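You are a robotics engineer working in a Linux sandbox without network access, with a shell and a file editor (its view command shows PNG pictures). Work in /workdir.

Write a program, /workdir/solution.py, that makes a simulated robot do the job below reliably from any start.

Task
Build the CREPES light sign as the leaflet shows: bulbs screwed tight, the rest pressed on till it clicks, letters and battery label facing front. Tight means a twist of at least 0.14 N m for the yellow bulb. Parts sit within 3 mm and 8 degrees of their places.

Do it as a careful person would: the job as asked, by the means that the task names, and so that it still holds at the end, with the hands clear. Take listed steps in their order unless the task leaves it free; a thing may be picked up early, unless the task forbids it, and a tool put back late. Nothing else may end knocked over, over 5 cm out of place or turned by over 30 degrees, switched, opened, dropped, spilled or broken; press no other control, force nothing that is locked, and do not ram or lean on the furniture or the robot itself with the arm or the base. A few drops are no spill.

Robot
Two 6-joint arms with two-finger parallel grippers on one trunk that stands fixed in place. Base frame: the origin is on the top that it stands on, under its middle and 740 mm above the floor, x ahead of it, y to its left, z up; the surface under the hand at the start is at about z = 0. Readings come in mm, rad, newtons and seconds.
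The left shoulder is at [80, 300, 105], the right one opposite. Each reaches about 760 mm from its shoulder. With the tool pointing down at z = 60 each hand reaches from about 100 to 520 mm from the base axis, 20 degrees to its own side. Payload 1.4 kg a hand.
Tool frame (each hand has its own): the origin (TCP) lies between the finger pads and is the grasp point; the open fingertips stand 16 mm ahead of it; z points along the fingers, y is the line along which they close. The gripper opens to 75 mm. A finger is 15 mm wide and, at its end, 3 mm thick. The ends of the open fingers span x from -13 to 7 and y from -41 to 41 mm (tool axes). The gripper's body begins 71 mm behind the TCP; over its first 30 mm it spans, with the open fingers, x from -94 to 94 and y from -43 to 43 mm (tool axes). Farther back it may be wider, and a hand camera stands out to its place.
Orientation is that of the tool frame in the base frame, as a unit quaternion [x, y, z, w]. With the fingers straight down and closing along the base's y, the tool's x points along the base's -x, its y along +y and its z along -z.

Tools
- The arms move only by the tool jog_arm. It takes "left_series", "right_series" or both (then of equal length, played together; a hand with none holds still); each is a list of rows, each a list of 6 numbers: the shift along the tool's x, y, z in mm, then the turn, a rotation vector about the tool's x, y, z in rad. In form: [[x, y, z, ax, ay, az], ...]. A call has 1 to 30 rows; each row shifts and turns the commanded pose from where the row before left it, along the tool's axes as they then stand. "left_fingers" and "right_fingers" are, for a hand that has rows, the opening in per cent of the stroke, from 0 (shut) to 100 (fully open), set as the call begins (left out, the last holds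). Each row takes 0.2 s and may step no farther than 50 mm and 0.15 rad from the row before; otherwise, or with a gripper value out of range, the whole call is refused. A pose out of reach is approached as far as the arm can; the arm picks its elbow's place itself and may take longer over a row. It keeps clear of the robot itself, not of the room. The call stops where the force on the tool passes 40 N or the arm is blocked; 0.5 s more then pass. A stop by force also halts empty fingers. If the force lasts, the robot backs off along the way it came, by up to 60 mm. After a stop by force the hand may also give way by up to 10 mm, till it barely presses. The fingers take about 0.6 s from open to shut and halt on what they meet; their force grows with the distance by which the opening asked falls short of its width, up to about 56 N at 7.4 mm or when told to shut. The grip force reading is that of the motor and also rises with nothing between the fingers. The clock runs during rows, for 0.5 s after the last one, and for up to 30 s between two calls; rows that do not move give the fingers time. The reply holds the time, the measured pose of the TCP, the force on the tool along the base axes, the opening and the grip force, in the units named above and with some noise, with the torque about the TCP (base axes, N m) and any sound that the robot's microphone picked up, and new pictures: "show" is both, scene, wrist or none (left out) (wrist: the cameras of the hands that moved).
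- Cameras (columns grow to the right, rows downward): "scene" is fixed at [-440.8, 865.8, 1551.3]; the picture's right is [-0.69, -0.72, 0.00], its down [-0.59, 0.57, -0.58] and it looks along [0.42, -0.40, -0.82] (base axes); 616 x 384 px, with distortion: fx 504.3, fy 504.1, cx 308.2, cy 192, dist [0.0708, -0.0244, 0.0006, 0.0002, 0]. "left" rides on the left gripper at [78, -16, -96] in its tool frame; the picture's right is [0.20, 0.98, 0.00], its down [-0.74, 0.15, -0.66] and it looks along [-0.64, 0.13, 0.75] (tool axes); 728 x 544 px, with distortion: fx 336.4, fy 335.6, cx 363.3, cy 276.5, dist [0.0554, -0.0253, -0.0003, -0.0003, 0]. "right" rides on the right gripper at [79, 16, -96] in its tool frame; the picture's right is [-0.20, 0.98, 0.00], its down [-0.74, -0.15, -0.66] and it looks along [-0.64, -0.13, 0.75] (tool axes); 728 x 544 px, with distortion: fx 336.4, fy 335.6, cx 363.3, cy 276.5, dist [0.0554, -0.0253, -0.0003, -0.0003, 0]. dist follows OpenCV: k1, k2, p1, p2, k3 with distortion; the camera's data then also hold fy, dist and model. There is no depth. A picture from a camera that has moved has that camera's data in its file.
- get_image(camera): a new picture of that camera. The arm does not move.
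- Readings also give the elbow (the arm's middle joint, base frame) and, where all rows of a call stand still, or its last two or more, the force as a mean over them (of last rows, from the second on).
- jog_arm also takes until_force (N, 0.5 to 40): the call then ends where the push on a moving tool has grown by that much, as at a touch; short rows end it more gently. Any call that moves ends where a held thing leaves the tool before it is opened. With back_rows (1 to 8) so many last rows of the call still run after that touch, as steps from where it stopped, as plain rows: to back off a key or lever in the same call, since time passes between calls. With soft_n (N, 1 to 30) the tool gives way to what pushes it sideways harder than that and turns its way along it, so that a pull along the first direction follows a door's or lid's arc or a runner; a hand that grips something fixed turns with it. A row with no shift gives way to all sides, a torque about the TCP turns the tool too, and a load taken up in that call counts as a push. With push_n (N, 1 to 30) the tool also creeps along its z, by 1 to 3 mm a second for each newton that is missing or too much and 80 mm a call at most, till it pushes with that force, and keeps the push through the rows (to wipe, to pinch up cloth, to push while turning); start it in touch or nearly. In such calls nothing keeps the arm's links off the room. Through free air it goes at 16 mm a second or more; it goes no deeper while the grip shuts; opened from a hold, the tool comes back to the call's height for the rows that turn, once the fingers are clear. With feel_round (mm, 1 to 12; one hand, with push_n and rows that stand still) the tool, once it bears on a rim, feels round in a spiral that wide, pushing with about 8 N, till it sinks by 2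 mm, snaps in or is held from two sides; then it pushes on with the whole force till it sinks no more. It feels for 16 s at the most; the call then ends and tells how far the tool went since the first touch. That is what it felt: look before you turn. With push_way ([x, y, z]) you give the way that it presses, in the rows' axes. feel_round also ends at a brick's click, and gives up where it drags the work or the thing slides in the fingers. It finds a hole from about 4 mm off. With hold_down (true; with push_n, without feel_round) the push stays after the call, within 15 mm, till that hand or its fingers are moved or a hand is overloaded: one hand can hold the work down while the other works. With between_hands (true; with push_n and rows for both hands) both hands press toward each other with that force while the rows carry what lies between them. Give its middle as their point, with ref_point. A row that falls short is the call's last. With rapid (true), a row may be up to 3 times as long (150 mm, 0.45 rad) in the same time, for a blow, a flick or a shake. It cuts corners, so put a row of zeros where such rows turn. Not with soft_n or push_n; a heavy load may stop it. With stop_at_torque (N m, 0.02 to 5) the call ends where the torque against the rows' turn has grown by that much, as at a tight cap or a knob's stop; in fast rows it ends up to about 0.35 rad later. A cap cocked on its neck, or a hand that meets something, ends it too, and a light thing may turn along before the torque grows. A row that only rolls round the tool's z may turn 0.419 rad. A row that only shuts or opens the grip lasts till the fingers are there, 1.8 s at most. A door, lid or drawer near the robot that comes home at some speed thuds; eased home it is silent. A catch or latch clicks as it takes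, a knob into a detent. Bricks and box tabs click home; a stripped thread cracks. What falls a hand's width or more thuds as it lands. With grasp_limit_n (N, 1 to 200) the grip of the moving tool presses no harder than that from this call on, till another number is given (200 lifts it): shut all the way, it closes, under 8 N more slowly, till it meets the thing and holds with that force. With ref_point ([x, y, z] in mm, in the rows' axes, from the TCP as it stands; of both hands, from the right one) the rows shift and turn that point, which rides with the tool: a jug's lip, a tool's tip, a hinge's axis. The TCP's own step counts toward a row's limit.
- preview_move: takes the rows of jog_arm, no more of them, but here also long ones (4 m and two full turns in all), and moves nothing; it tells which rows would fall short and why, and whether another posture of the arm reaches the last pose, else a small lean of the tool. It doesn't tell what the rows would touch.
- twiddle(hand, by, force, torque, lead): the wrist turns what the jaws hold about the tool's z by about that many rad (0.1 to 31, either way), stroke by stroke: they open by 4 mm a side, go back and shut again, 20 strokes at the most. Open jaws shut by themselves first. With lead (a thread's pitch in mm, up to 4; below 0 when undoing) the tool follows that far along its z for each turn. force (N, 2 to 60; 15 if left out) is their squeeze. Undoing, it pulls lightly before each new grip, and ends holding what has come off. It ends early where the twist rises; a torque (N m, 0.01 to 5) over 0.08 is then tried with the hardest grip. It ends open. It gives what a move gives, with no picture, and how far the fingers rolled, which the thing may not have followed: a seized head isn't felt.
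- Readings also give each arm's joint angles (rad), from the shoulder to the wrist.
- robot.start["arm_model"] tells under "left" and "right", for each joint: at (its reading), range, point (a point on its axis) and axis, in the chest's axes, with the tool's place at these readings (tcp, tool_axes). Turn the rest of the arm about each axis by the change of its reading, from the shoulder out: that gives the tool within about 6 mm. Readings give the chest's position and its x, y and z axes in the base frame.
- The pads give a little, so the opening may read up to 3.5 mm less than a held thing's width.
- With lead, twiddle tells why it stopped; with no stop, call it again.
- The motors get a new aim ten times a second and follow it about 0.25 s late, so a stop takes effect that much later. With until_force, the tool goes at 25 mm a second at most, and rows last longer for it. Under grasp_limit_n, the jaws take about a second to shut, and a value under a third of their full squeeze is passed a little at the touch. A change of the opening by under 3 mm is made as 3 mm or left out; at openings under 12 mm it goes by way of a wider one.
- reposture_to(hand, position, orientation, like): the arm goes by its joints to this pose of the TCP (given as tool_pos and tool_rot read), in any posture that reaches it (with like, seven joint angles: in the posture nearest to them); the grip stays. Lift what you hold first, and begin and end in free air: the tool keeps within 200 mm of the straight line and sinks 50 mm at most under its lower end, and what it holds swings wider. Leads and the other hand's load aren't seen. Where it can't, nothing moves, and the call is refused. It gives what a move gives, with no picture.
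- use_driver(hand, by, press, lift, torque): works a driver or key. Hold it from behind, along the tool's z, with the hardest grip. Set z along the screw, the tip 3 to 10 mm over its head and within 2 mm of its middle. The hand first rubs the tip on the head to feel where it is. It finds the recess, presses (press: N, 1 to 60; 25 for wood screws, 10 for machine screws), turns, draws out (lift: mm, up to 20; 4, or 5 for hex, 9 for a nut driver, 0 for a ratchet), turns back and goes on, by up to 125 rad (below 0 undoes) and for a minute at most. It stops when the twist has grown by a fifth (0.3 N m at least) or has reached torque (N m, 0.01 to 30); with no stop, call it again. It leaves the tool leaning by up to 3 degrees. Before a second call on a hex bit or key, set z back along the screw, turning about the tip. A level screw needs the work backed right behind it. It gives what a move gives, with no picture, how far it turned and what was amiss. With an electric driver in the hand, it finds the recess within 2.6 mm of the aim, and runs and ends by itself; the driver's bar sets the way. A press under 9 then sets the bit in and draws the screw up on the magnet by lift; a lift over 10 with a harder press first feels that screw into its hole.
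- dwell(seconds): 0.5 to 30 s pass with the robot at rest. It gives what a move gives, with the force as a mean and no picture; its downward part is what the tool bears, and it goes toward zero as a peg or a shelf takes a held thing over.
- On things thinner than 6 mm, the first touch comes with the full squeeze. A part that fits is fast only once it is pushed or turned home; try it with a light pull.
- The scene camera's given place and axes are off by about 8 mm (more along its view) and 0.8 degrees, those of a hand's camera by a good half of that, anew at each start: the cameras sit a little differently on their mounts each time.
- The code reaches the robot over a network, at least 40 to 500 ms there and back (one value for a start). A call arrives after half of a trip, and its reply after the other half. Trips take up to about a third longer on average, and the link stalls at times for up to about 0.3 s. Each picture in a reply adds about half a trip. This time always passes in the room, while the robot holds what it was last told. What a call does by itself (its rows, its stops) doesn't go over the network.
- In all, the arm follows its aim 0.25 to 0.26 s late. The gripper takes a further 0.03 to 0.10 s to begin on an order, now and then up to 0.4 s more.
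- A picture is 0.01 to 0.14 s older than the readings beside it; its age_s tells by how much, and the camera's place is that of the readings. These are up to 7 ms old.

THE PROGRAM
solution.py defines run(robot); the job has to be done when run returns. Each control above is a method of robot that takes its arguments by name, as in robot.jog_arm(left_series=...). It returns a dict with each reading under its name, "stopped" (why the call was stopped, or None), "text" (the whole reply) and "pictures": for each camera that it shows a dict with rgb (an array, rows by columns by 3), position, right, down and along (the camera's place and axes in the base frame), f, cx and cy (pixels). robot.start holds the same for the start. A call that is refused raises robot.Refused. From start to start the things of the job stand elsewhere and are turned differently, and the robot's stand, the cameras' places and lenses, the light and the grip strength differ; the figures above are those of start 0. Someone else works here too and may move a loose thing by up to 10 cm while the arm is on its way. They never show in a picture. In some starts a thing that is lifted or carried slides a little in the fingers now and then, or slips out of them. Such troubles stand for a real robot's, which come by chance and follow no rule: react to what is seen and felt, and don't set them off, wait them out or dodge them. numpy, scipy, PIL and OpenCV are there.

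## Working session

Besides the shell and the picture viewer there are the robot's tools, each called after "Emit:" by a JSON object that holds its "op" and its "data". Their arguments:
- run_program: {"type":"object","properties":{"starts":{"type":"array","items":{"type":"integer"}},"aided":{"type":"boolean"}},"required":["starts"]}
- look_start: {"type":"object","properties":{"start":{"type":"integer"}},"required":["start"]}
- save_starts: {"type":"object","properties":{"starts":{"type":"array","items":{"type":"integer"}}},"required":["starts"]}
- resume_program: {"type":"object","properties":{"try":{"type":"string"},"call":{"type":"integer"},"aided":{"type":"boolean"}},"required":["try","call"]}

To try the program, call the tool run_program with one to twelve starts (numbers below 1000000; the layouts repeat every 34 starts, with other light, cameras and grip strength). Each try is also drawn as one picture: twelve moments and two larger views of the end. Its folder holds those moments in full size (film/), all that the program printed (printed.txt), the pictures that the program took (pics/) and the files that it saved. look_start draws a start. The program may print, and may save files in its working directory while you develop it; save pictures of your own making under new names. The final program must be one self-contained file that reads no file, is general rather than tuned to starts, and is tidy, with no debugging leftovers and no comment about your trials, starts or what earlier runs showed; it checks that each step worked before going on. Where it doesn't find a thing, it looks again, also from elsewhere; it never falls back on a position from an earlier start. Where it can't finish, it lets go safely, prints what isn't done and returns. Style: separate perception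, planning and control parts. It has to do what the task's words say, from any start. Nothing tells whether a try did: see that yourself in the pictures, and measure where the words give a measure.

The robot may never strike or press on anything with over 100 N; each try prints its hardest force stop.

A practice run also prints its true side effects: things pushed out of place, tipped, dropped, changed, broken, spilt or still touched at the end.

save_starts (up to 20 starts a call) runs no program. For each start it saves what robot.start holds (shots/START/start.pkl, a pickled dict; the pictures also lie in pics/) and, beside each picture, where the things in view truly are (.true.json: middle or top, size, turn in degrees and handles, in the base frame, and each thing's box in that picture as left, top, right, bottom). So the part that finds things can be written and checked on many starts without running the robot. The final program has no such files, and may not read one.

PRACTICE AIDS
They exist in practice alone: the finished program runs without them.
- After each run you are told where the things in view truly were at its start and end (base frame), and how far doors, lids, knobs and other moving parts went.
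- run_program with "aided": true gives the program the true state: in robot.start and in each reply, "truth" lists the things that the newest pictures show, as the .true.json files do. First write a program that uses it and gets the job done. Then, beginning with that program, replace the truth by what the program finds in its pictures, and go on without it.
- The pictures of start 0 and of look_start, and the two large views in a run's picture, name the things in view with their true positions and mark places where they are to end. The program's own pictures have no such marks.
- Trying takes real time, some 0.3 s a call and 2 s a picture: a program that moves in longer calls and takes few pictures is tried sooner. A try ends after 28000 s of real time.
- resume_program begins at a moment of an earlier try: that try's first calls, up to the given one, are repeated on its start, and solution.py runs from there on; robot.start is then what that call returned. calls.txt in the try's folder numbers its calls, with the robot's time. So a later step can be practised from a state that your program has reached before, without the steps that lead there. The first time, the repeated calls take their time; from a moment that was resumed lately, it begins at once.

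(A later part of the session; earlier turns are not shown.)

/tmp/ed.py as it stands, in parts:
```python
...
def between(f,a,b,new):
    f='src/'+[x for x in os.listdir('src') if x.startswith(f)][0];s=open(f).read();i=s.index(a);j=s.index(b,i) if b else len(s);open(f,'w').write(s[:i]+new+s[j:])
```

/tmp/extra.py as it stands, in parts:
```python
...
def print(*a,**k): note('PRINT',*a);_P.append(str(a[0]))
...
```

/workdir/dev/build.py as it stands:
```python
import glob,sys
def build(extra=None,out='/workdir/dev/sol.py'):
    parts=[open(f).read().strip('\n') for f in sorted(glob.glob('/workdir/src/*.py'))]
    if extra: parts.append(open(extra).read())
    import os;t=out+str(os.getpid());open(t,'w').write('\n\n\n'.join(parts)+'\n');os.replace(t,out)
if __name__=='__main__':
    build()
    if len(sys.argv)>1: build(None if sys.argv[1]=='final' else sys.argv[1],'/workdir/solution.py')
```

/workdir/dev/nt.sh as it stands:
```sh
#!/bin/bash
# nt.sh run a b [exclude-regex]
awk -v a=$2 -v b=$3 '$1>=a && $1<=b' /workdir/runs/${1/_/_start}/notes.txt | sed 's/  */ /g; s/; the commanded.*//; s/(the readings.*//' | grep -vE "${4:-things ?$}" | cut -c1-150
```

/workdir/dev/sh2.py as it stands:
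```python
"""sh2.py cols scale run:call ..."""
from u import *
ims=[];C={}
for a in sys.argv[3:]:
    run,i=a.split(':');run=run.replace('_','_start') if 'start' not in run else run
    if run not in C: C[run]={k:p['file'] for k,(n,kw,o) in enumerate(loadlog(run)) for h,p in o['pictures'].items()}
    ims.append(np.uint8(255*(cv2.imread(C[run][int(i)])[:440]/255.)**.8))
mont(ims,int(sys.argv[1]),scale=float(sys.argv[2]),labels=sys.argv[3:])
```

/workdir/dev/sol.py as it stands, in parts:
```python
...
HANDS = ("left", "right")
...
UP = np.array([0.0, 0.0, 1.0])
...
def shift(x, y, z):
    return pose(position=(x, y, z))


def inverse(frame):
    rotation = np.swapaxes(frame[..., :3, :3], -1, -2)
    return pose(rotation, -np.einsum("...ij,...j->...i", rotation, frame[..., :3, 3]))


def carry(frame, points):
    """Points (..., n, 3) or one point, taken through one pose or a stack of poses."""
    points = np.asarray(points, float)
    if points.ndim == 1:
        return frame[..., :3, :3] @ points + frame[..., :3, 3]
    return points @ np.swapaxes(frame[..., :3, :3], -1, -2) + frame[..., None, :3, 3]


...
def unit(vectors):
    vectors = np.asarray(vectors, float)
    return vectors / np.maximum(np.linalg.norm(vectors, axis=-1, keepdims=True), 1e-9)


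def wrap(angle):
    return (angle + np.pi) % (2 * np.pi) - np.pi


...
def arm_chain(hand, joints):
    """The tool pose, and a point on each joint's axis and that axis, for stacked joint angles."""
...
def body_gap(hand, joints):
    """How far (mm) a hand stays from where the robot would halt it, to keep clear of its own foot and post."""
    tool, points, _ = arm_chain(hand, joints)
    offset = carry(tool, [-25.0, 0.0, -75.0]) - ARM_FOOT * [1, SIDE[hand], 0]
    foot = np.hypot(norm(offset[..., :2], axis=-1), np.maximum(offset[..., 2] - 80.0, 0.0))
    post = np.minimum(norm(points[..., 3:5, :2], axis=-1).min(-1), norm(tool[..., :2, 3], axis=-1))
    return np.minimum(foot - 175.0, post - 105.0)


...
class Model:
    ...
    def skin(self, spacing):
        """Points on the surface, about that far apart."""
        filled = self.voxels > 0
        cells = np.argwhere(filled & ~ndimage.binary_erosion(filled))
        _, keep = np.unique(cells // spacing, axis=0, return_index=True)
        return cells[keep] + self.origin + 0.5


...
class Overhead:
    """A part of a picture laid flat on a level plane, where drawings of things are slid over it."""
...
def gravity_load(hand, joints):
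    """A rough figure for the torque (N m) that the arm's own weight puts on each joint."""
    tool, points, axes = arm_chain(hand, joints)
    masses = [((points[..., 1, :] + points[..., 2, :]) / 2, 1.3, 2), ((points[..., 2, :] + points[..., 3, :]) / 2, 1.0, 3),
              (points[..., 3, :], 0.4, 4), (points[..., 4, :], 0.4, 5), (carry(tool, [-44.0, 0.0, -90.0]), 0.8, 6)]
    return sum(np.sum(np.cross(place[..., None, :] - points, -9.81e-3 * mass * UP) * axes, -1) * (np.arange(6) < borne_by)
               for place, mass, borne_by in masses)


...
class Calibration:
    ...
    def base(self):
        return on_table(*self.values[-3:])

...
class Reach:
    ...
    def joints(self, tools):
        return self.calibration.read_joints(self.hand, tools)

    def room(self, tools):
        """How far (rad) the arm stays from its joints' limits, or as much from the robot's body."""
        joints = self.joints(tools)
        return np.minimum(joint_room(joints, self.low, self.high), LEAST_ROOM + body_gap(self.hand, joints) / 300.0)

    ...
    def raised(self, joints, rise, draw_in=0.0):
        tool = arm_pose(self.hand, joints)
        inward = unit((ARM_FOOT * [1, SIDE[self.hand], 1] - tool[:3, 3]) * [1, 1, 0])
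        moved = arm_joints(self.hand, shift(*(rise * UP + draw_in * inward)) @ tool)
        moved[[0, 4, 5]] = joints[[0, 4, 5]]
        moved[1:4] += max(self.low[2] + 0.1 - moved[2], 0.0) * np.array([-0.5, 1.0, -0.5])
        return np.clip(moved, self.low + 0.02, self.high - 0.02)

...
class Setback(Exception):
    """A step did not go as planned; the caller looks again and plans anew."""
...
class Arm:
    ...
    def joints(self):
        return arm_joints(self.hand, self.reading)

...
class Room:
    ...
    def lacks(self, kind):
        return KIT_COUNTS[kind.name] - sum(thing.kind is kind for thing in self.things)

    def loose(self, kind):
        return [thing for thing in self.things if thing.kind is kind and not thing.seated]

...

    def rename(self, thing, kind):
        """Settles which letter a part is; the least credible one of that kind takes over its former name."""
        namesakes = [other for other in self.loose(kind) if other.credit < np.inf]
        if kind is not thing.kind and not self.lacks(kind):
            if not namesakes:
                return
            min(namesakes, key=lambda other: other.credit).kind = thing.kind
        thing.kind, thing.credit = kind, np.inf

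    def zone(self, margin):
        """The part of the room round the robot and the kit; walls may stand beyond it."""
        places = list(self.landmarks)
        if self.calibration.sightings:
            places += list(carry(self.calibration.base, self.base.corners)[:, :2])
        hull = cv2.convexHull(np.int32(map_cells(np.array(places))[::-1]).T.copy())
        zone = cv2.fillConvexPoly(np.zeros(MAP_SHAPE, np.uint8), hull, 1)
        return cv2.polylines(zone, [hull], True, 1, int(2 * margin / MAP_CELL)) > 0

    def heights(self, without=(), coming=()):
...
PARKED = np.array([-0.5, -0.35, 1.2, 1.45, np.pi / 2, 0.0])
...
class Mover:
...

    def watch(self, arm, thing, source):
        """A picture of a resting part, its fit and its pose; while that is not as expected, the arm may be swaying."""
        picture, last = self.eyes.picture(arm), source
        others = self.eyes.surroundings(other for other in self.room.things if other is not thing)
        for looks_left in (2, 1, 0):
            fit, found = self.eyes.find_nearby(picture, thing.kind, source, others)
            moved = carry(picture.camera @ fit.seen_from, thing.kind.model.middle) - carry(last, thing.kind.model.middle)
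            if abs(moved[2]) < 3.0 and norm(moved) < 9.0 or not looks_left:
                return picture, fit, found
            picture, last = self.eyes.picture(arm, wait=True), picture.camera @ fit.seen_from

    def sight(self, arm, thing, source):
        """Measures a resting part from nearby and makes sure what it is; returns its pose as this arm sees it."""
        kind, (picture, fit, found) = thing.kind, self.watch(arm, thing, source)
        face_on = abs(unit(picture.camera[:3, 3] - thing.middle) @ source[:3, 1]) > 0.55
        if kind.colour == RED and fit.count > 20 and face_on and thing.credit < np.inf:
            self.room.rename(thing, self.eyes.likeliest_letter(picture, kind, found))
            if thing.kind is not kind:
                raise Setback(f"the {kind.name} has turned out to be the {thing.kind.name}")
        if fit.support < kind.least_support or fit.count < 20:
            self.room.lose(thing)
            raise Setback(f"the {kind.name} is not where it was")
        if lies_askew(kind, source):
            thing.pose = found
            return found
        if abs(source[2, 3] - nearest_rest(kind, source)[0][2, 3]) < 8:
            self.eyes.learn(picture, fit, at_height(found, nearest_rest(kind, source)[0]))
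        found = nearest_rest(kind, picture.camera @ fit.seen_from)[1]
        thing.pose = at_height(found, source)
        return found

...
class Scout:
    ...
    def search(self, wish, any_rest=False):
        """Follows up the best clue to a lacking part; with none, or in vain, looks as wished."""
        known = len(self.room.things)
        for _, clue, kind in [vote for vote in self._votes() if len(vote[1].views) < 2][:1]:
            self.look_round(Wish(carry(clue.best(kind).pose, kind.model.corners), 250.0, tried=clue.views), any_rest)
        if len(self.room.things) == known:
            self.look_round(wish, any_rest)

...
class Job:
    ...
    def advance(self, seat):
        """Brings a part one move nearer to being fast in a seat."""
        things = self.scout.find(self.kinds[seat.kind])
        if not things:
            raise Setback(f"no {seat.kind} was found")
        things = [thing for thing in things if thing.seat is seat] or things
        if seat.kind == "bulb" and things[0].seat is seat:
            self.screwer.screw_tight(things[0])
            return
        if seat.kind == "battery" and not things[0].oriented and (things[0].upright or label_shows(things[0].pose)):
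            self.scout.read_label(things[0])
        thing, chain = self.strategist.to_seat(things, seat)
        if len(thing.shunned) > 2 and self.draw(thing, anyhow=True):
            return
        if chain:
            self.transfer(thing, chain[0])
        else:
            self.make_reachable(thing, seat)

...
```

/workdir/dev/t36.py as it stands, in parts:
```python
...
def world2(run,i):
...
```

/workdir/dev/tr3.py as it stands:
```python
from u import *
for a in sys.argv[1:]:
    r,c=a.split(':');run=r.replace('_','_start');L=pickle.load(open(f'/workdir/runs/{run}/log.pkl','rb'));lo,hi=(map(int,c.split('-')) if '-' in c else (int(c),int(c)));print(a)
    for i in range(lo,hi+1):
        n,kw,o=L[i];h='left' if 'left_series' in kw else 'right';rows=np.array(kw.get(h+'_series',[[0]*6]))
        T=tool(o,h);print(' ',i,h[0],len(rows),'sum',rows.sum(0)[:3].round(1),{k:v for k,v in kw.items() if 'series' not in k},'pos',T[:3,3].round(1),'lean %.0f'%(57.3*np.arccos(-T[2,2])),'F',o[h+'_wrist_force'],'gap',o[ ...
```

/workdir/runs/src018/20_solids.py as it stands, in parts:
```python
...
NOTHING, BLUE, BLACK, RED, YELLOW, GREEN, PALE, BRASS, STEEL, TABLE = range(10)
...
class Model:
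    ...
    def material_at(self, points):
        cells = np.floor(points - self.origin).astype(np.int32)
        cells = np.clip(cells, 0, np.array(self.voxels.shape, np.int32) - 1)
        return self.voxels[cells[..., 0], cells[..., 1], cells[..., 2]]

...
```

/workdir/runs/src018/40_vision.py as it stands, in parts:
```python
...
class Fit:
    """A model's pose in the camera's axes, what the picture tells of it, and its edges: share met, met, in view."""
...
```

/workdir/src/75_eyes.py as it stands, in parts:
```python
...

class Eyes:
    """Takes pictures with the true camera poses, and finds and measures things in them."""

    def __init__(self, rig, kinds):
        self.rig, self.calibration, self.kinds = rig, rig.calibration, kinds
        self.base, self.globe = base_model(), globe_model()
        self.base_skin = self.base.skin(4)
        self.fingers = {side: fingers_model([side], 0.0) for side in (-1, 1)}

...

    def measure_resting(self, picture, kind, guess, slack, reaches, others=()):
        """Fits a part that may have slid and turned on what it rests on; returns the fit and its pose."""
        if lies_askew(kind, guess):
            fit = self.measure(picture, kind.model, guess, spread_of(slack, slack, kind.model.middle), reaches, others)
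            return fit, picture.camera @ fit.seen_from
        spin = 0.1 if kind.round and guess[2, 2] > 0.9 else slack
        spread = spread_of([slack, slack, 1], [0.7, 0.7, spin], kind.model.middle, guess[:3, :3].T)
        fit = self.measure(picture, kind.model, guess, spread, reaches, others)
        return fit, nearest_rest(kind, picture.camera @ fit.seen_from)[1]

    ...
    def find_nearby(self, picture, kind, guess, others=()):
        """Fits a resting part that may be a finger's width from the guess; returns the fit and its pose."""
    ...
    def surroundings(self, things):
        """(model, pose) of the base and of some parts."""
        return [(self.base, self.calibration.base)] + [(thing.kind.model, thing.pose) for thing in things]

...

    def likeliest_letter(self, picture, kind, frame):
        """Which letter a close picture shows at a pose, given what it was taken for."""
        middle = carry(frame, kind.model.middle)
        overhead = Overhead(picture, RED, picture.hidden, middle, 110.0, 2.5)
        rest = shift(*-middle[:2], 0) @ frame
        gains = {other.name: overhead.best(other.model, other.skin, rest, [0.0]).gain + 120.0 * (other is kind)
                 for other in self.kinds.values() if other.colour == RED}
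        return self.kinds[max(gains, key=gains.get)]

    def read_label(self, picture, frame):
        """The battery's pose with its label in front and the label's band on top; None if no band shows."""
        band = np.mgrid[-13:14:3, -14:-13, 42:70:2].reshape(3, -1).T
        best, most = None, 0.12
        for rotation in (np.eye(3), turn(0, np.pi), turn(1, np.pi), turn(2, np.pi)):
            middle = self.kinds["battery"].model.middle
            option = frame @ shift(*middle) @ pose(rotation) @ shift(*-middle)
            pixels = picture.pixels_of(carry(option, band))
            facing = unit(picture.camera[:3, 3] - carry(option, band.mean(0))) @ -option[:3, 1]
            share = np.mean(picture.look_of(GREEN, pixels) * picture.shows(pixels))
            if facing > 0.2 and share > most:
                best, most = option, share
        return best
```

```bash
cd /workdir; dev/nt.sh 019_149 69 72 "head pan" | cut -c1-220; dev/nt.sh 019_149 147 176 "head pan" | cut -c1-200| grep -v "look\|things$" | head -30; dev/nt.sh 019_151 231 241 "head pan" | cut -c1-200 | grep -v "look\|things$"; dev/nt.sh 019_147 161 168 "head pan" | cut -c1-220; cd dev; python3 tr3.py 019_147:162-168; python3 sh2.py 3 0.6 019_149:71 019_151:232 019_147:165 019_147:162 019_147:167 019_149:148
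```

```text
69 326s look 240.00 ('left', [329.0, 269.0, 213.0])
69 326s FALLEN R [255. 247. 25.] tilt 95 low 3 ASKEW was R [256. 248. 26.] tilt 95 low 4 ASKEW TRUE [252.0, 253.0, 25.0] yaw 160.0 tilt 96
69 326s things R(255,247)0.4
69 326s PLAN letter 2 (R) [255. 247. 25.] cpu 1.1
69 326s RESCUE R [255. 247. 25.] top 54 None cpu 6.9
69 326s DRAG R [255. 247. 25.] None cpu 0.0
69 326s ASIDE P [301. 240. 13.] None
69 326s DRAG P [301. 240. 13.] away_from left [74. 30. 0.] 0 cpu 1.4
71 364s sight P 0.50 114 [-0.6 0.8 0.2 -0.1 -0.2 0. ]
71 364s PRINT letter 2 (R): the P has turned out to be the S
71 364s PLAN letter 2 (R) [255. 247. 25.] cpu 1.1
71 364s RESCUE R [255. 247. 25.] top 54 None cpu 5.9
71 364s DRAG R [255. 247. 25.] None cpu 0.0
71 364s ASIDE S [301. 240. 13.] None
71 364s DRAG S [301. 240. 13.] away_from left [-10. -79. 0.] 0 cpu 2.1
72 379s sight S 0.42 64 [ 0.4 0.9 0.8 -0.2 -0.2 0.1]
147 728s DONE letter 3 (E)
147 728s PLAN letter 4 (P) [256. 46. 13.] l/60>[160. -40. 0.]u r/28>[454. -41. 62.]u cpu 10.0
148 742s sight P 0.35 94 [ 1.2 1.3 -3.3 0.1 -0.6 0.1]
148 742s PRINT letter 4 (P): the P is not where it was
152 758s things P(255,45)0.5*
152 758s PLAN letter 4 (P) [255. 45. 13.] l/60>[200. -40. 0.]u r/28>[454. -41. 62.]u cpu 10.1
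154 778s sight P 0.32 98 [-2.7 -1.8 -2.6 0. 2.6 0.4]
154 778s PRINT letter 4 (P): the P is not where it was
158 794s things P(254,45)0.6*
158 794s PLAN letter 4 (P) [255. 46. 13.] l/60>[200. -40. 0.]u r/28>[454. -41. 62.]u cpu 9.8
160 814s sight P 0.33 98 [-2. -1.4 -4.7 -0.1 2.6 0.4]
160 814s PRINT letter 4 (P): the P is not where it was
164 829s things P(254,45)0.6*
164 829s PLAN letter 4 (P) [255. 46. 13.] l/60>[200. -40. 0.]u r/28>[454. -41. 62.]u cpu 9.2
166 848s sight P 0.35 102 [-2.4 -1.8 -3.5 0. 2.6 0.4]
166 848s PRINT letter 4 (P): the P is not where it was
170 864s things P(254,45)0.6*
170 864s PLAN letter 4 (P) [254. 45. 13.] l/50>[ 200. -160. 0.]u r/28>[454. -41. 62.]u cpu 9.7
172 884s sight P 0.44 118 [-2.2 -1.7 -5.9 -0.4 2. 0.6]
174 888s FORCE [-5.5, 8.3, 11.0] correct
175 889s took 42.20 [ 0.4 0. -0.2 0. 0.3 -0. ] F [0.0, 1.2, 1.6]
176 896s held [-0.8 -0.2 0.2 -0.3 -0.1 -1.3] gap 42.20 11 0.56/84 0.61/88
231 1230s FALLEN E [465. 211. 34.] tilt 58 low 1 ASKEW was E [463. 211. 34.] tilt 57 low 0 ASKEW TRUE [467.0, 205.0, 37.0] yaw -148.0 tilt 57
231 1230s things E(465,210)0.3*
231 1230s PLAN letter 5 (E) [465. 211. 34.] l/100>[278. 378. 16.]l l/70>[540. 400. 0.]u l/14>[242. 84. 62.]u cpu 12.9
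232 1266s sight E 0.79 199 [ 0.8 -0.6 0.7 0.7 0.4 0.2]
232 1266s PRINT letter 5 (E): the E has turned out to be the S
232 1266s PLAN letter 5 (E) [494. 173. 13.] cpu 1.0
232 1266s DRAG E [494. 173. 13.] None cpu 0.4
233 1273s PLAN letter 5 (E) [494. 173. 13.] cpu 1.0
233 1273s DRAG E [494. 173. 13.] None cpu 0.4
234 1280s PLAN letter 5 (E) [494. 173. 13.] cpu 0.9
234 1280s DRAG E [494. 173. 13.] None cpu 0.3
235 1285s PLAN letter 5 (E) [494. 173. 13.] cpu 0.9
235 1285s DRAG E [494. 173. 13.] None cpu 0.4
235 1285s ASIDE S [465. 211. 34.] l>[329. 522. 16.]
236 1291s sight S 0.38 107 [ 2. -0.1 1.5 1.1 0.2 0.4]
236 1291s PRINT letter 5 (E): the S is not where it was
238 1296s tumbled? [739. 535. 20.] S [688. 508. 53.] tilt 155 low 11 ASKEW
238 1296s tumbled? [741. 533. 20.] None
240 1336s FALLEN False was S [688. 508. 53.] tilt 155 low 11 ASKEW TRUE [494.0, 172.0, 13.0] yaw 71.0 tilt 94
241 1370s tumbled? [468. 221. 20.] None
241 1370s CAP
241 1370s real 5026.80 cpu 937.15
161 704s look 240.00 ('left', [503.0, 285.0, 211.0])
161 704s FALLEN E [416. 340. 25.] tilt 111 low 2 ASKEW was E [415. 340. 24.] tilt 111 low 1 ASKEW TRUE [416.0, 332.0, 26.0] yaw -58.0 tilt 111
161 704s things E(416,339)0.4
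161 704s PLAN letter 3 (E) [447. 379. 13.] l/90>[271. 298. 16.]l l/70>[480. 460. 0.]u l/28>[448. 114. 62.]u cpu 32.6
162 736s sight E 0.66 118 [-1.1 0.4 1.4 0.1 -0.1 -0. ]
165 741s took 49.40 [-0.1 0. -0.3 0. -0.1 -0. ] F [0.9, 0.7, 0.7]
166 748s REPLY stopped in row 28 (left hand): the force on the tool passed its limit at 45 N 
166 748s PRINT letter 3 (E): a move was cut short: stopped in row 28 (left hand): the force on the tool passed its limit at 45 N 
168 750s held [-1.1 0.5 -1.9 -0.1 0.8 -0.9] gap 49.40 11 0.60/171 0.61/173
019_147:162-168
  162 l 9 sum [-45.   -2.4  76.5] {'left_fingers': 96.0, 'show': 'wrist'} pos [455.7 403.2  62. ] lean 5 F [2.0, 1.0, -0.1] gap 72.0 
  163 l 5 sum [ 1.2  1.5 40.1] {'until_force': 16.0} pos [453.3 406.4  23.4] lean 5 F [0.5, -0.1, -0.3] gap 72.0 
  164 l 1 sum [ 0.8 -1.6  1. ] {} pos [454.4 405.1  22.2] lean 5 F [-1.9, -0.7, -0.2] gap 72.0 
  165 l 1 sum [0. 0. 0.] {'grasp_limit_n': 45.0, 'left_fingers': 0.0} pos [455.2 405.3  22. ] lean 5 F [0.9, 0.7, 0.7] gap 49.4 
  166 l 28 sum [169.5 -23.4 -32.5] {'show': 'wrist'} pos [268.6 304.4  68. ] lean 4 F [-0.7, -0.7, 3.9] gap 49.4 stopped in row 28 (left hand):
  167 l 3 sum [ -2.4   1.2 -39.6] {} pos [266.  303.9 107.2] lean 3 F [-0.1, 0.7, -0.6] gap 49.4 
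  168 l 1 sum [0. 0. 0.] {'show': 'wrist'} pos [266.1 303.8 107.2] lean 3 F [0.2, 0.0, -1.1] gap 49.4 Traceback (most recent call last):
  File "/workdir/dev/sh2.py", line 7, in <module>
    ims.append(np.uint8(255*(cv2.imread(C[run][int(i)])[:440]/255.)**.8))
                                        ~~~~~~^^^^^^^^
KeyError: 165
```

```bash
cd /workdir/dev; python3 sh2.py 3 0.6 019_149:71 019_151:232 019_149:148 019_147:162 019_147:166 019_147:168
```

```text
(no output)
```

View /workdir/pics/a.png

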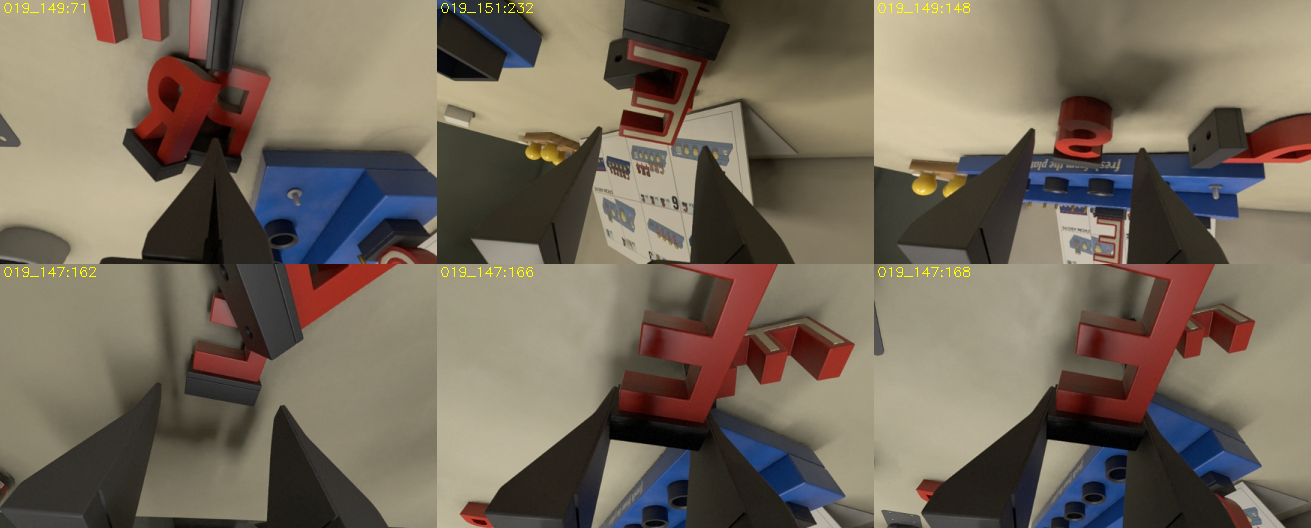

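```bash
cd /workdir; grep -n "least_support" src/55_grips.py; python3 - <<'E'
import re
s=open('/workdir/src/40_vision.py').read()
m=re.search(r'class Fit.*?(?=\n\n\n)',s,re.S);print(m.group(0))
s=open('/workdir/src/75_eyes.py').read()
print(s[:s.index('class Eyes')])
for n in ('picture','placed','measure_resting','outline'):
    m=re.search(r'    def %s\(.*?(?=\n    def |\n    @|\Z)'%n,s,re.S);print(m.group(0))
E
grep -B1 "turned out" runs/01[4-9]_*/notes.txt | cut -c1-130 | grep -v "^--"; cat dev/rp.py; sed -n 1,30p dev/t41.py; cat src/00_head.py
```

```text
113:    def least_support(self):
class Fit:
    """A model's pose in the camera's axes, what the picture tells of it, and its edges: share met, met, in view."""
    seen_from: np.ndarray
    information: np.ndarray
    support: float
    count: int
    shown: int

    @property
    def merit(self):
        return self.support * self.count
# ----------------------------------------------------------------------------------------------
# Perception with the hands' cameras
# ----------------------------------------------------------------------------------------------

BODY_ROW = 435
COLOUR_HEIGHTS = {RED: 20.0, YELLOW: 50.0, PALE: 24.0}
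# The steps (mm and rad, in the tool frame) by which a held part may have slid and turned.
SHORT_SLIDES = [(x, 0, z, 0, pitch, 0) for x, z, pitch in ((0, 0, 0), (0, 0, 0.2), (0, 0, -0.2), (7, 3, 0), (-7, 3, 0), (0, 7, 0))]
LONG_SLIDES = [(x, 0, z, 0, pitch, 0) for pitch in (0, 0.4, -0.4, 0.9, -0.9)
               for x, z in ((0, 0), (0, 14), (0, 27), (14, 8), (-14, 8), (14, 21), (-14, 21), (27, 12), (-27, 12))]
LONG_SLIDES += [(0, 0, 0, x, 0, z) for x, z in ((0.17, 0), (-0.17, 0), (0, 0.17), (0, -0.17))]


@dataclass(eq=False)
class Thing:
    """A part of the kit: where it was last seen, how credibly, and the grips and views already tried on it."""
    kind: Kind
    pose: np.ndarray
    credit: float = 1.0
    seat: Seat = None
    seated: bool = False
    oriented: bool = False
    dropped: bool = False
    doubtful: bool = False
    shunned: list = field(default_factory=list)
    views: list = field(default_factory=list)

    @property
    def middle(self):
        return carry(self.pose, self.kind.model.middle)

    @property
    def bottom(self):
        return carry(self.pose, self.kind.shell)[:, 2].min()

    @property
    def top(self):
        return carry(self.pose, self.kind.shell)[:, 2].max()

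    @property
    def upright(self):
        return abs(self.pose[2, 2]) > 0.9


@dataclass(eq=False)
class Clue:
    """What pictures have shown at one place, as (picture, thing), and the views that were aimed at it."""
    finds: list
    views: list = field(default_factory=list)

    def is_about(self, thing):
        first = self.finds[0][1]
        return first.kind.colour == thing.kind.colour and norm(first.middle - thing.middle) < 35

    def vote(self, kind):
        return sum(thing.credit for _, thing in self.finds if thing.kind is kind)

    def best(self, kind):
        return max((thing for _, thing in self.finds if thing.kind is kind), key=lambda thing: thing.credit)


def nearest_rest(kind, frame):
    """The rest that is most like a pose, and that pose made to lie so, at its own height."""
    ups = np.array([rest[2, :3] for rest in kind.rests])
    up = frame[2, :3]
    if kind.round:
        ups = ups @ turn(2, np.arctan2(up[1], up[0]) - np.arctan2(ups[-1, 1], ups[-1, 0])).T
    index = np.argmax(ups @ up)
    rotation = swing(frame[:3, :3] @ ups[index], UP) @ frame[:3, :3]
    return kind.rests[index], pose(rotation, carry(frame, kind.model.middle) - rotation @ kind.model.middle)


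def lies_askew(kind, frame):
    """Whether a pose is none of a part's rests, as when the part leans on something."""
    return apart(nearest_rest(kind, frame)[1], frame)[1] > 0.01


def bedded(kind, frame):
    """A pose, or the rest on the table that it comes close to; the blunt edges of pale parts tell their pose less well."""
    rest, level = nearest_rest(kind, frame)
    angle, height = (0.25, 12.0) if kind.colour == PALE else (0.07, 4.0)
    close = apart(level, frame)[1] < angle and carry(frame, kind.shell)[:, 2].min() < height
    return at_height(level, rest) if close else frame


def is_borne(kind, frame, others):
    """Whether a part with some pose has the table or one of the others, given as (model, pose), under it."""
    below = carry(frame, kind.shell) - 8.0 * UP
    return below[:, 2].min() < 0.0 or any(np.any(model.material_at(carry(inverse(at), below)) != NOTHING) for model, at in others)



    def picture(self, arm, wait=False):
        """A picture in which the robot's own parts are marked."""
        picture = Picture(self.rig.shot(arm.hand, wait))
        picture.arm, picture.joints, picture.gap = arm, arm.joints, arm.gap
        self.placed(picture)
        picture.hidden[BODY_ROW:] = 1
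        for link in self.rig.links(arm):
            picture.cover(carry(inverse(picture.camera), link), 2)
        picture.body = picture.hidden.copy()
        for side in (-1, 1):
            rings = finger_rings(FINGER + [FINGER_ROOT], side) + [0, side * arm.gap / 2, 0]
            for k in range(len(rings) - 1):
                picture.cover(carry(inverse(arm.mount), rings[k:k + 2].reshape(-1, 3)), 4)
        return picture

    def placed(self, picture):
        picture.tool = self.calibration.true_tool(picture.arm.hand, picture.joints)
        picture.camera = picture.tool @ picture.arm.mount
        return picture

    def measure_resting(self, picture, kind, guess, slack, reaches, others=()):
        """Fits a part that may have slid and turned on what it rests on; returns the fit and its pose."""
        if lies_askew(kind, guess):
            fit = self.measure(picture, kind.model, guess, spread_of(slack, slack, kind.model.middle), reaches, others)
            return fit, picture.camera @ fit.seen_from
        spin = 0.1 if kind.round and guess[2, 2] > 0.9 else slack
        spread = spread_of([slack, slack, 1], [0.7, 0.7, spin], kind.model.middle, guess[:3, :3].T)
        fit = self.measure(picture, kind.model, guess, spread, reaches, others)
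        return fit, nearest_rest(kind, picture.camera @ fit.seen_from)[1]

    def outline(picture, things):
        """A mask of the pixels that some parts take up."""
        taken = np.zeros_like(picture.hidden)
        for thing in things:
            picture.cover(carry(inverse(picture.camera) @ thing.pose, thing.kind.shell), 3, taken)
        return taken

runs/019_start149/notes.txt-71 364s   sight P 0.50 114 [-0.6  0.8  0.2 -0.1 -0.2  0. ]
runs/019_start149/notes.txt:71 364s PRINT letter 2 (R): the P has turned out to be the S
runs/019_start151/notes.txt-232 1266s   sight E 0.79 199 [ 0.8 -0.6  0.7  0.7  0.4  0.2]
runs/019_start151/notes.txt:232 1266s PRINT letter 5 (E): the E has turned out to be the S
runs/019_start155/notes.txt-84 350s   sight R 0.64 155 [-3.3  3.6 -1.7  0.4 -1.9  0.3]
runs/019_start155/notes.txt:84 350s PRINT letter 2 (R): the R has turned out to be the P
"""replay(run, stop): runs the program offline on a logged try; own=True uses the try's own solution.py. Returns (namespace, job)."""
from u import *
class Halt(BaseException): pass
class Replay:
    class Refused(Exception): pass
    def __init__(s,run,stop): s.L=loadlog(run);s.i=0;s.stop=stop;s.start=s.full(s.L[0][2]);s.warned=False
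    def full(s,o): return {**o,'pictures':{h:withrgb(p) for h,p in o['pictures'].items()}}
    def jog_arm(s,**kw):
        s.i+=1
        if s.i>=min(len(s.L),s.stop+1): raise Halt
        old=s.L[s.i][1]
        if not s.warned and (set(old)!=set(kw) or any(np.shape(old[k])!=np.shape(kw[k]) for k in kw)): print('diverged at',s.i);s.warned=True
        return s.full(s.L[s.i][2])
def replay(run,stop,own=True,patch=None):
    code=open(f'/workdir/runs/{run}/solution.py').read() if own else open('/workdir/dev/sol.py').read()+open('/workdir/dev/w.py').read()
    import types;m=types.ModuleType('m');sys.modules['m']=m;ns=m.__dict__;exec(compile(code,'replayed','exec'),ns);jobs=[]
    ns['hook'](ns['Job'],'__init__',lambda s,*a:jobs.append(s))
    if patch: patch(m)
    try: ns['run'](Replay(run,stop))
    except Halt: pass
    return m,jobs[0]
from t36 import *
def loadcase(f):
    run,i,name,fr=pickle.load(open(f,'rb'));L,rig,eyes,room,pic,idx=world2(run,i);thing=Thing(eyes.kinds[name],fr,dropped=True);room.enter(thing)
    for t in room.things:
        room.landmarks.append(t.middle[:2])
        if t.seat: t.seat=min((s for s in room.seats if s.kind==t.kind.name),key=lambda s:norm((rig.calibration.base@s.frame-t.pose)[:3,3]));t.seated=True
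    room.landmarks+=[np.array([370.,s*277]) for s in (-1,1)]+[np.array([550.,-350]),np.array([600,400.])]
    return f'{run[:3]}_{run[9:]}:{i}',rig,eyes,room,pic,idx,thing
FILES=sorted(glob.glob('/workdir/dev/cases/*.pkl'))
if __name__=='__main__':
  ims=[];labels=[]
  for f in FILES:
    tag,rig,eyes,room,pic,idx,thing=loadcase(f);p=pic(idx[-1]);q=p.pixels_of(thing.middle);x,y=np.clip(q,100,[628,444]).astype(int)
    ims.append(np.uint8(255*(np.clip(p.rgb[y-100:y+100,x-100:x+100,::-1],0,255)/255.)**.75));labels.append(tag+' '+thing.kind.name[:3])
  mont(ims,7,labels=labels)
"""Builds the CREPES light sign: bulbs, dimmer knob, battery pack and letters, in the leaflet's order."""

from dataclasses import dataclass, field, replace
from functools import cached_property
from itertools import product

import cv2
import numpy as np
from numpy.linalg import norm
from scipy import ndimage
from scipy.spatial import ConvexHull
from scipy.spatial.transform import Rotation
```

```bash
cd /workdir; cat > /tmp/e.py <<'E'
import sys;sys.path.insert(0,'/workdir/dev');from ed import *
sub('60',"""        moved[[0, 4, 5]] = joints[[0, 4, 5]]
""","""        moved[[0, 4, 5]] = joints[[0, 4, 5]]
        moved[3] = joints[3] + wrap(moved[3] - joints[3])
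""")
sub('10','''    """How far (mm) a hand stays from where the robot would halt it, to keep clear of its own foot and post."""''',
 '''    """How far (mm) a hand stays from the robot's own foot and post, and from where the arm would tip over backward."""''')
sub('10',"""    return np.minimum(foot - 175.0, post - 105.0)""","""    ahead = np.sum((points[..., 4, :] - points[..., 0, :]) * np.cross(axes[..., 1, :], UP), -1)
    return np.min([foot - 175.0, post - 105.0, ahead - 45.0], 0)""")
sub('10',"""    tool, points, _ = arm_chain(hand, joints)
    offset""","""    tool, points, axes = arm_chain(hand, joints)
    offset""")
between('75',"    def likeliest_letter(","    def read_label(",'''    def _letter_by_outline(self, picture, kind, frame):
        middle = carry(frame, kind.model.middle)
        overhead = Overhead(picture, RED, picture.hidden, middle, 110.0, 2.5)
        rest = shift(*-middle[:2], 0) @ frame
        gains = [overhead.best(other.model, other.skin, rest, [0.0]).gain + 120.0 * (other is kind) for other in self.letters]
        return self.letters[np.argmax(gains)]

    def which_letter(self, picture, kind, fit, frame, others):
        """The letter that a close picture shows where one was fitted, or None if it does not tell."""
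        rivals = self.letters
        if fit.support >= 0.5:
            if abs(unit(picture.camera[:3, 3] - carry(frame, kind.model.middle)) @ frame[:3, 1]) < 0.55:
                return None
            rivals = [self._letter_by_outline(picture, kind, frame)]
            if rivals[0] is kind:
                return kind
        fits = [(self.find_nearby(picture, rival, frame, others)[0], rival) for rival in rivals if rival is not kind]
        best, rival = max(fits, key=lambda pair: pair[0].merit)
        return rival if best.merit > 1.1 * fit.merit and best.support > max(fit.support, 0.55) else None

''')
between('80',"    def watch(","        if fit.support < kind.least_support",'''    def watch(self, arm, thing, source, others):
        """A picture of a resting part, its fit and its pose; while that is not as expected, the arm may be swaying."""
        picture, last = self.eyes.picture(arm), source
        for looks_left in (2, 1, 0):
            fit, found = self.eyes.find_nearby(picture, thing.kind, source, others)
            moved = carry(picture.camera @ fit.seen_from, thing.kind.model.middle) - carry(last, thing.kind.model.middle)
            if abs(moved[2]) < 3.0 and norm(moved) < 9.0 or not looks_left:
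                return picture, fit, found
            picture, last = self.eyes.picture(arm, wait=True), picture.camera @ fit.seen_from

    def sight(self, arm, thing, source):
        """Measures a resting part from nearby and makes sure what it is; returns its pose as this arm sees it."""
        kind, others = thing.kind, self.eyes.surroundings(other for other in self.room.things if other is not thing)
        picture, fit, found = self.watch(arm, thing, source, others)
        if kind.colour == RED and fit.count > 20 and (thing.credit < np.inf or fit.support < 0.5):
            letter = self.eyes.which_letter(picture, kind, fit, found, others)
            if letter and self.room.rename(thing, letter):
                raise Setback(f"the {kind.name} has turned out to be the {letter.name}")
''')
between('78',"    def rename(","    def zone(",'''    def rename(self, thing, kind):
        """Settles which letter a part is and returns whether that is news; a namesake takes over its former name."""
        former = thing.kind
        if kind is not former and not self.lacks(kind):
            if not self.loose(kind):
                return False
            namesake = min(self.loose(kind), key=lambda other: other.credit)
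            namesake.kind, namesake.credit = former, 0.0
        thing.kind, thing.credit = kind, np.inf
        return kind is not former

    def lying_on(self, thing):
        """The fallen parts that lie on top of a part."""
        above = carry(thing.pose, thing.kind.skin) + 12.0 * UP
        return [other for other in self.things if other is not thing and other.dropped and other.middle[2] > thing.middle[2] + 4.0
                and np.any(other.kind.model.material_at(carry(inverse(other.pose), above)) != NOTHING)]

''')
sub('90',"""        things = [thing for thing in things if thing.seat is seat] or things
""","""        things = ([thing for thing in things if thing.seat is seat]
                  or [thing for thing in things if not self.room.lying_on(thing)] or things)
""")
E
python3 /tmp/e.py; sed -n 92,100p src/75_eyes.py; sed -n 110,116p src/55_grips.py; cat dev/t36.py | head -30; grep -n "def world2" -A16 dev/t3*.py | head -30; grep -n "def material_at" -A10 src/20_solids.py
```

```text
class Eyes:
    """Takes pictures with the true camera poses, and finds and measures things in them."""

    def __init__(self, rig, kinds):
        self.rig, self.calibration, self.kinds = rig, rig.calibration, kinds
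        self.base, self.globe = base_model(), globe_model()
        self.base_skin = self.base.skin(4)
        self.fingers = {side: fingers_model([side], 0.0) for side in (-1, 1)}

        self.tools, self.widths = np.array([grip.tool for grip in self.grips]), np.array([grip.width for grip in self.grips])

    @property
    def least_support(self):
        """The share of its edges that a picture must show; pale parts are easily mimicked by glare."""
        return 0.55 if self.colour == PALE else 0.4

from u import *
import re
def world2(run,i):
    ST=pickle.load(open(f'/workdir/runs/{run}/states.pkl','rb'));L=loadlog(run);S=[s for s in ST if s['i']<=i];idx=[s['i'] for s in S[-2:]];S=S[-1]
    class R:
        start={**L[0][2]};Refused=Exception
    rig=Rig(R);K=kit();eyes=Eyes(rig,K);room=Room(rig.calibration,eyes.base)
    rig.calibration.values,rig.calibration.spread=S['values'],S['spread'];rig.calibration.sightings=[None]
    for h,a in rig.arms.items(): a.mount=S['mounts'][h]
    room.things=[Thing(K[n],p,seat=s or None) for n,p,s in S['things']];room.ceiling,room.fixtures,room.accounted=S['ceiling'],S['fixtures'],S['accounted']
    def pic(i):
        o=L[i][2];rig.reply={**o,'pictures':{h:withrgb(p) for h,p in o['pictures'].items()}};return eyes.picture(rig.arms[list(o['pictures'])[0]])
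    return L,rig,eyes,room,pic,idx
def cases(pat):
    for f in sorted(glob.glob('/workdir/runs/017_*/notes.txt')):
        for l in open(f):
            m=re.match(r'(\d+) .*FALLEN (%s) .* was \w+ \[(.*?)\].*TRUE \[(.*?)\] yaw (\S+) tilt (\S+)'%pat,l)
            if m: yield f.split('/')[-2],int(m[1]),m[2],np.array(m[3].split(),float),np.array(eval(m[4])),float(m[6])
if __name__=='__main__':
  out=[]
  for n,(run,i,name,was,true,tilt) in enumerate(cases('battery')):
    if n%2!=int(sys.argv[1]): continue
    L,rig,eyes,room,pic,idx=world2(run,i);kind=eyes.kinds[name];pictures=[pic(j) for j in idx];known=room.things
    near=[o for o in known if norm(o.middle-was)<160];guesses=[]
    for picture in pictures:
        overhead=Overhead(picture,kind.colour,eyes.outline(picture,known),was,110.,2.5)
        guesses+=[overhead.best(kind.model,kind.skin,rest,kind.yaws(rest)).pose for rest in kind.rests]
        guesses+=[frame for _,frame in eyes.tumbled_fits(picture,kind,was,known)]
    options=[]
    for frame in guesses:
dev/t36.py:3:def world2(run,i):
dev/t36.py-4-    ST=pickle.load(open(f'/workdir/runs/{run}/states.pkl','rb'));L=loadlog(run);S=[s for s in ST if s['i']<=i];idx=[s['i'] for s in S[-2:]];S=S[-1]
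dev/t36.py-5-    class R:
dev/t36.py-6-        start={**L[0][2]};Refused=Exception
dev/t36.py-7-    rig=Rig(R);K=kit();eyes=Eyes(rig,K);room=Room(rig.calibration,eyes.base)
dev/t36.py-8-    rig.calibration.values,rig.calibration.spread=S['values'],S['spread'];rig.calibration.sightings=[None]
dev/t36.py-9-    for h,a in rig.arms.items(): a.mount=S['mounts'][h]
dev/t36.py-10-    room.things=[Thing(K[n],p,seat=s or None) for n,p,s in S['things']];room.ceiling,room.fixtures,room.accounted=S['ceiling'],S['fixtures'],S['accounted']
dev/t36.py-11-    def pic(i):
dev/t36.py-12-        o=L[i][2];rig.reply={**o,'pictures':{h:withrgb(p) for h,p in o['pictures'].items()}};return eyes.picture(rig.arms[list(o['pictures'])[0]])
dev/t36.py-13-    return L,rig,eyes,room,pic,idx
dev/t36.py-14-def cases(pat):
dev/t36.py-15-    for f in sorted(glob.glob('/workdir/runs/017_*/notes.txt')):
dev/t36.py-16-        for l in open(f):
dev/t36.py-17-            m=re.match(r'(\d+) .*FALLEN (%s) .* was \w+ \[(.*?)\].*TRUE \[(.*?)\] yaw (\S+) tilt (\S+)'%pat,l)
dev/t36.py-18-            if m: yield f.split('/')[-2],int(m[1]),m[2],np.array(m[3].split(),float),np.array(eval(m[4])),float(m[6])
dev/t36.py-19-if __name__=='__main__':
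166:    def material_at(self, points):
167-        cells = np.floor(points - self.origin).astype(np.int32)
168-        cells = np.clip(cells, 0, np.array(self.voxels.shape, np.int32) - 1)
169-        return self.voxels[cells[..., 0], cells[..., 1], cells[..., 2]]
170-
171-    def first_hit(self, starts, directions):
172-        """The material that each ray meets first."""
173-        with np.errstate(divide="ignore", invalid="ignore"):
174-            a, b = (self.low - starts) / directions, (self.high - starts) / directions
175-        enter = np.maximum(np.nanmax(np.minimum(a, b), 1), 0.0)
176-        length = np.nanmin(np.maximum(a, b), 1) - enter
```

```bash
cd /workdir; cat > /tmp/e.py <<'E'
import sys;sys.path.insert(0,'/workdir/dev');from ed import *
sub('75',"""        self.base_skin = self.base.skin(4)
""","""        self.base_skin, self.letters = self.base.skin(4), [kind for kind in kinds.values() if kind.colour == RED]
""")
between('78',"    def lying_on(","    def zone(",'''    def is_covered(self, thing):
        """Whether a fallen part lies on top of a part."""
        above = carry(thing.pose, thing.kind.skin) + 12.0 * UP
        return any(np.any(other.kind.model.material_at(carry(inverse(other.pose), above)) != NOTHING)
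                   for other in self.things if other.dropped and other.middle[2] > thing.middle[2] + 4.0)

''')
sub('90',"self.room.lying_on(thing)","self.room.is_covered(thing)")
E
python3 /tmp/e.py; python3 dev/build.py; cd dev; cat > t46.py <<'E'
from t36 import *
for run,st,i,name,at,extra in (('019_start149',69,71,'P',(301,240),None),('019_start149',146,148,'P',(256,46),None),('019_start149',146,154,'P',(256,46),None),('019_start149',146,172,'P',(256,46),None),('019_start155',80,84,'R',None,None),('019_start151',240,232,'S',(465,211),'E')):
    L,rig,eyes,room,pic,idx=world2(run,st if run[-3:]!='151' else 238);p=pic(i)
    if run[-3:]=='151':
        L2,_,_,room,_,_=world2(run,236);print([(t.kind.name,t.middle.round()) for t in room.things if t.kind.colour==RED])
        continue
    t=min([t for t in room.things if t.kind.colour==RED and (at or t.kind.name==name)],key=lambda t:norm(t.middle[:2]-(at or (0,0))))
    others=eyes.surroundings(o for o in room.things if o is not t)
    for k in eyes.letters:
        t0=time.process_time();fit,fr=eyes.find_nearby(p,k,t.pose,others);w=eyes.which_letter(p,k,fit,fr,others)
        print(run[-3:],i,t.kind.name,t.middle.round(),'as',k.name,'%.2f/%d'%(fit.support,fit.count),'->',w and w.name,'%.1fs'%(time.process_time()-t0))
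L,rig,eyes,room,pic,idx=world2('019_start147',177);print([(t.kind.name,t.middle.round()) for t in room.things if t.kind.colour==RED])
for h in HANDS: print(body_gap(h,PARKED),body_gap(h,np.array([[0,-.35,.8,1.48,1.57,0],[0,-.35,.6,1.,1.57,0]])))
E
python3 t46.py
```

```text
149 71 P [301. 240.  13.] as C 0.25/59 -> None 1.3s
149 71 P [301. 240.  13.] as E 0.34/85 -> None 1.3s
149 71 P [301. 240.  13.] as P 0.43/116 -> None 1.4s
149 71 P [301. 240.  13.] as R 0.38/116 -> None 1.4s
149 71 P [301. 240.  13.] as S 0.21/53 -> None 1.5s
149 148 P [256.  46.  13.] as C 0.39/122 -> S 1.4s
149 148 P [256.  46.  13.] as E 0.32/107 -> S 1.4s
149 148 P [256.  46.  13.] as P 0.31/90 -> S 1.3s
149 148 P [256.  46.  13.] as R 0.30/97 -> S 1.3s
149 148 P [256.  46.  13.] as S 0.59/172 -> None 0.3s
149 154 P [256.  46.  13.] as C 0.34/114 -> S 1.4s
149 154 P [256.  46.  13.] as E 0.30/111 -> S 1.4s
149 154 P [256.  46.  13.] as P 0.32/90 -> S 1.5s
149 154 P [256.  46.  13.] as R 0.29/95 -> S 1.3s
149 154 P [256.  46.  13.] as S 0.57/167 -> None 0.3s
149 172 P [256.  46.  13.] as C 0.51/145 -> None 0.3s
149 172 P [256.  46.  13.] as E 0.42/130 -> S 1.4s
149 172 P [256.  46.  13.] as P 0.44/108 -> S 1.3s
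149 172 P [256.  46.  13.] as R 0.40/117 -> S 1.5s
149 172 P [256.  46.  13.] as S 0.65/176 -> None 0.3s
155 84 R [114. 486.  13.] as C 0.43/99 -> P 1.5s
155 84 R [114. 486.  13.] as E 0.48/118 -> P 1.4s
155 84 R [114. 486.  13.] as P 0.78/168 -> P 0.1s
155 84 R [114. 486.  13.] as R 0.66/157 -> P 0.4s
155 84 R [114. 486.  13.] as S 0.34/88 -> P 1.1s
[('S', array([494., 173.,  13.])), ('E', array([179., -23., 106.])), ('C', array([ 116., -130.,  110.])), ('R', array([148., -76., 106.])), ('P', array([211.,  30., 106.]))]
[('E', array([300., 481.,  13.])), ('P', array([160., -39.,  13.])), ('S', array([161., 403.,  13.])), ('C', array([447., 238., 106.])), ('R', array([448., 176., 106.]))]
84.09299203489158 [  6.28 -42.83]
84.09299203489158 [  6.28 -42.83]
```

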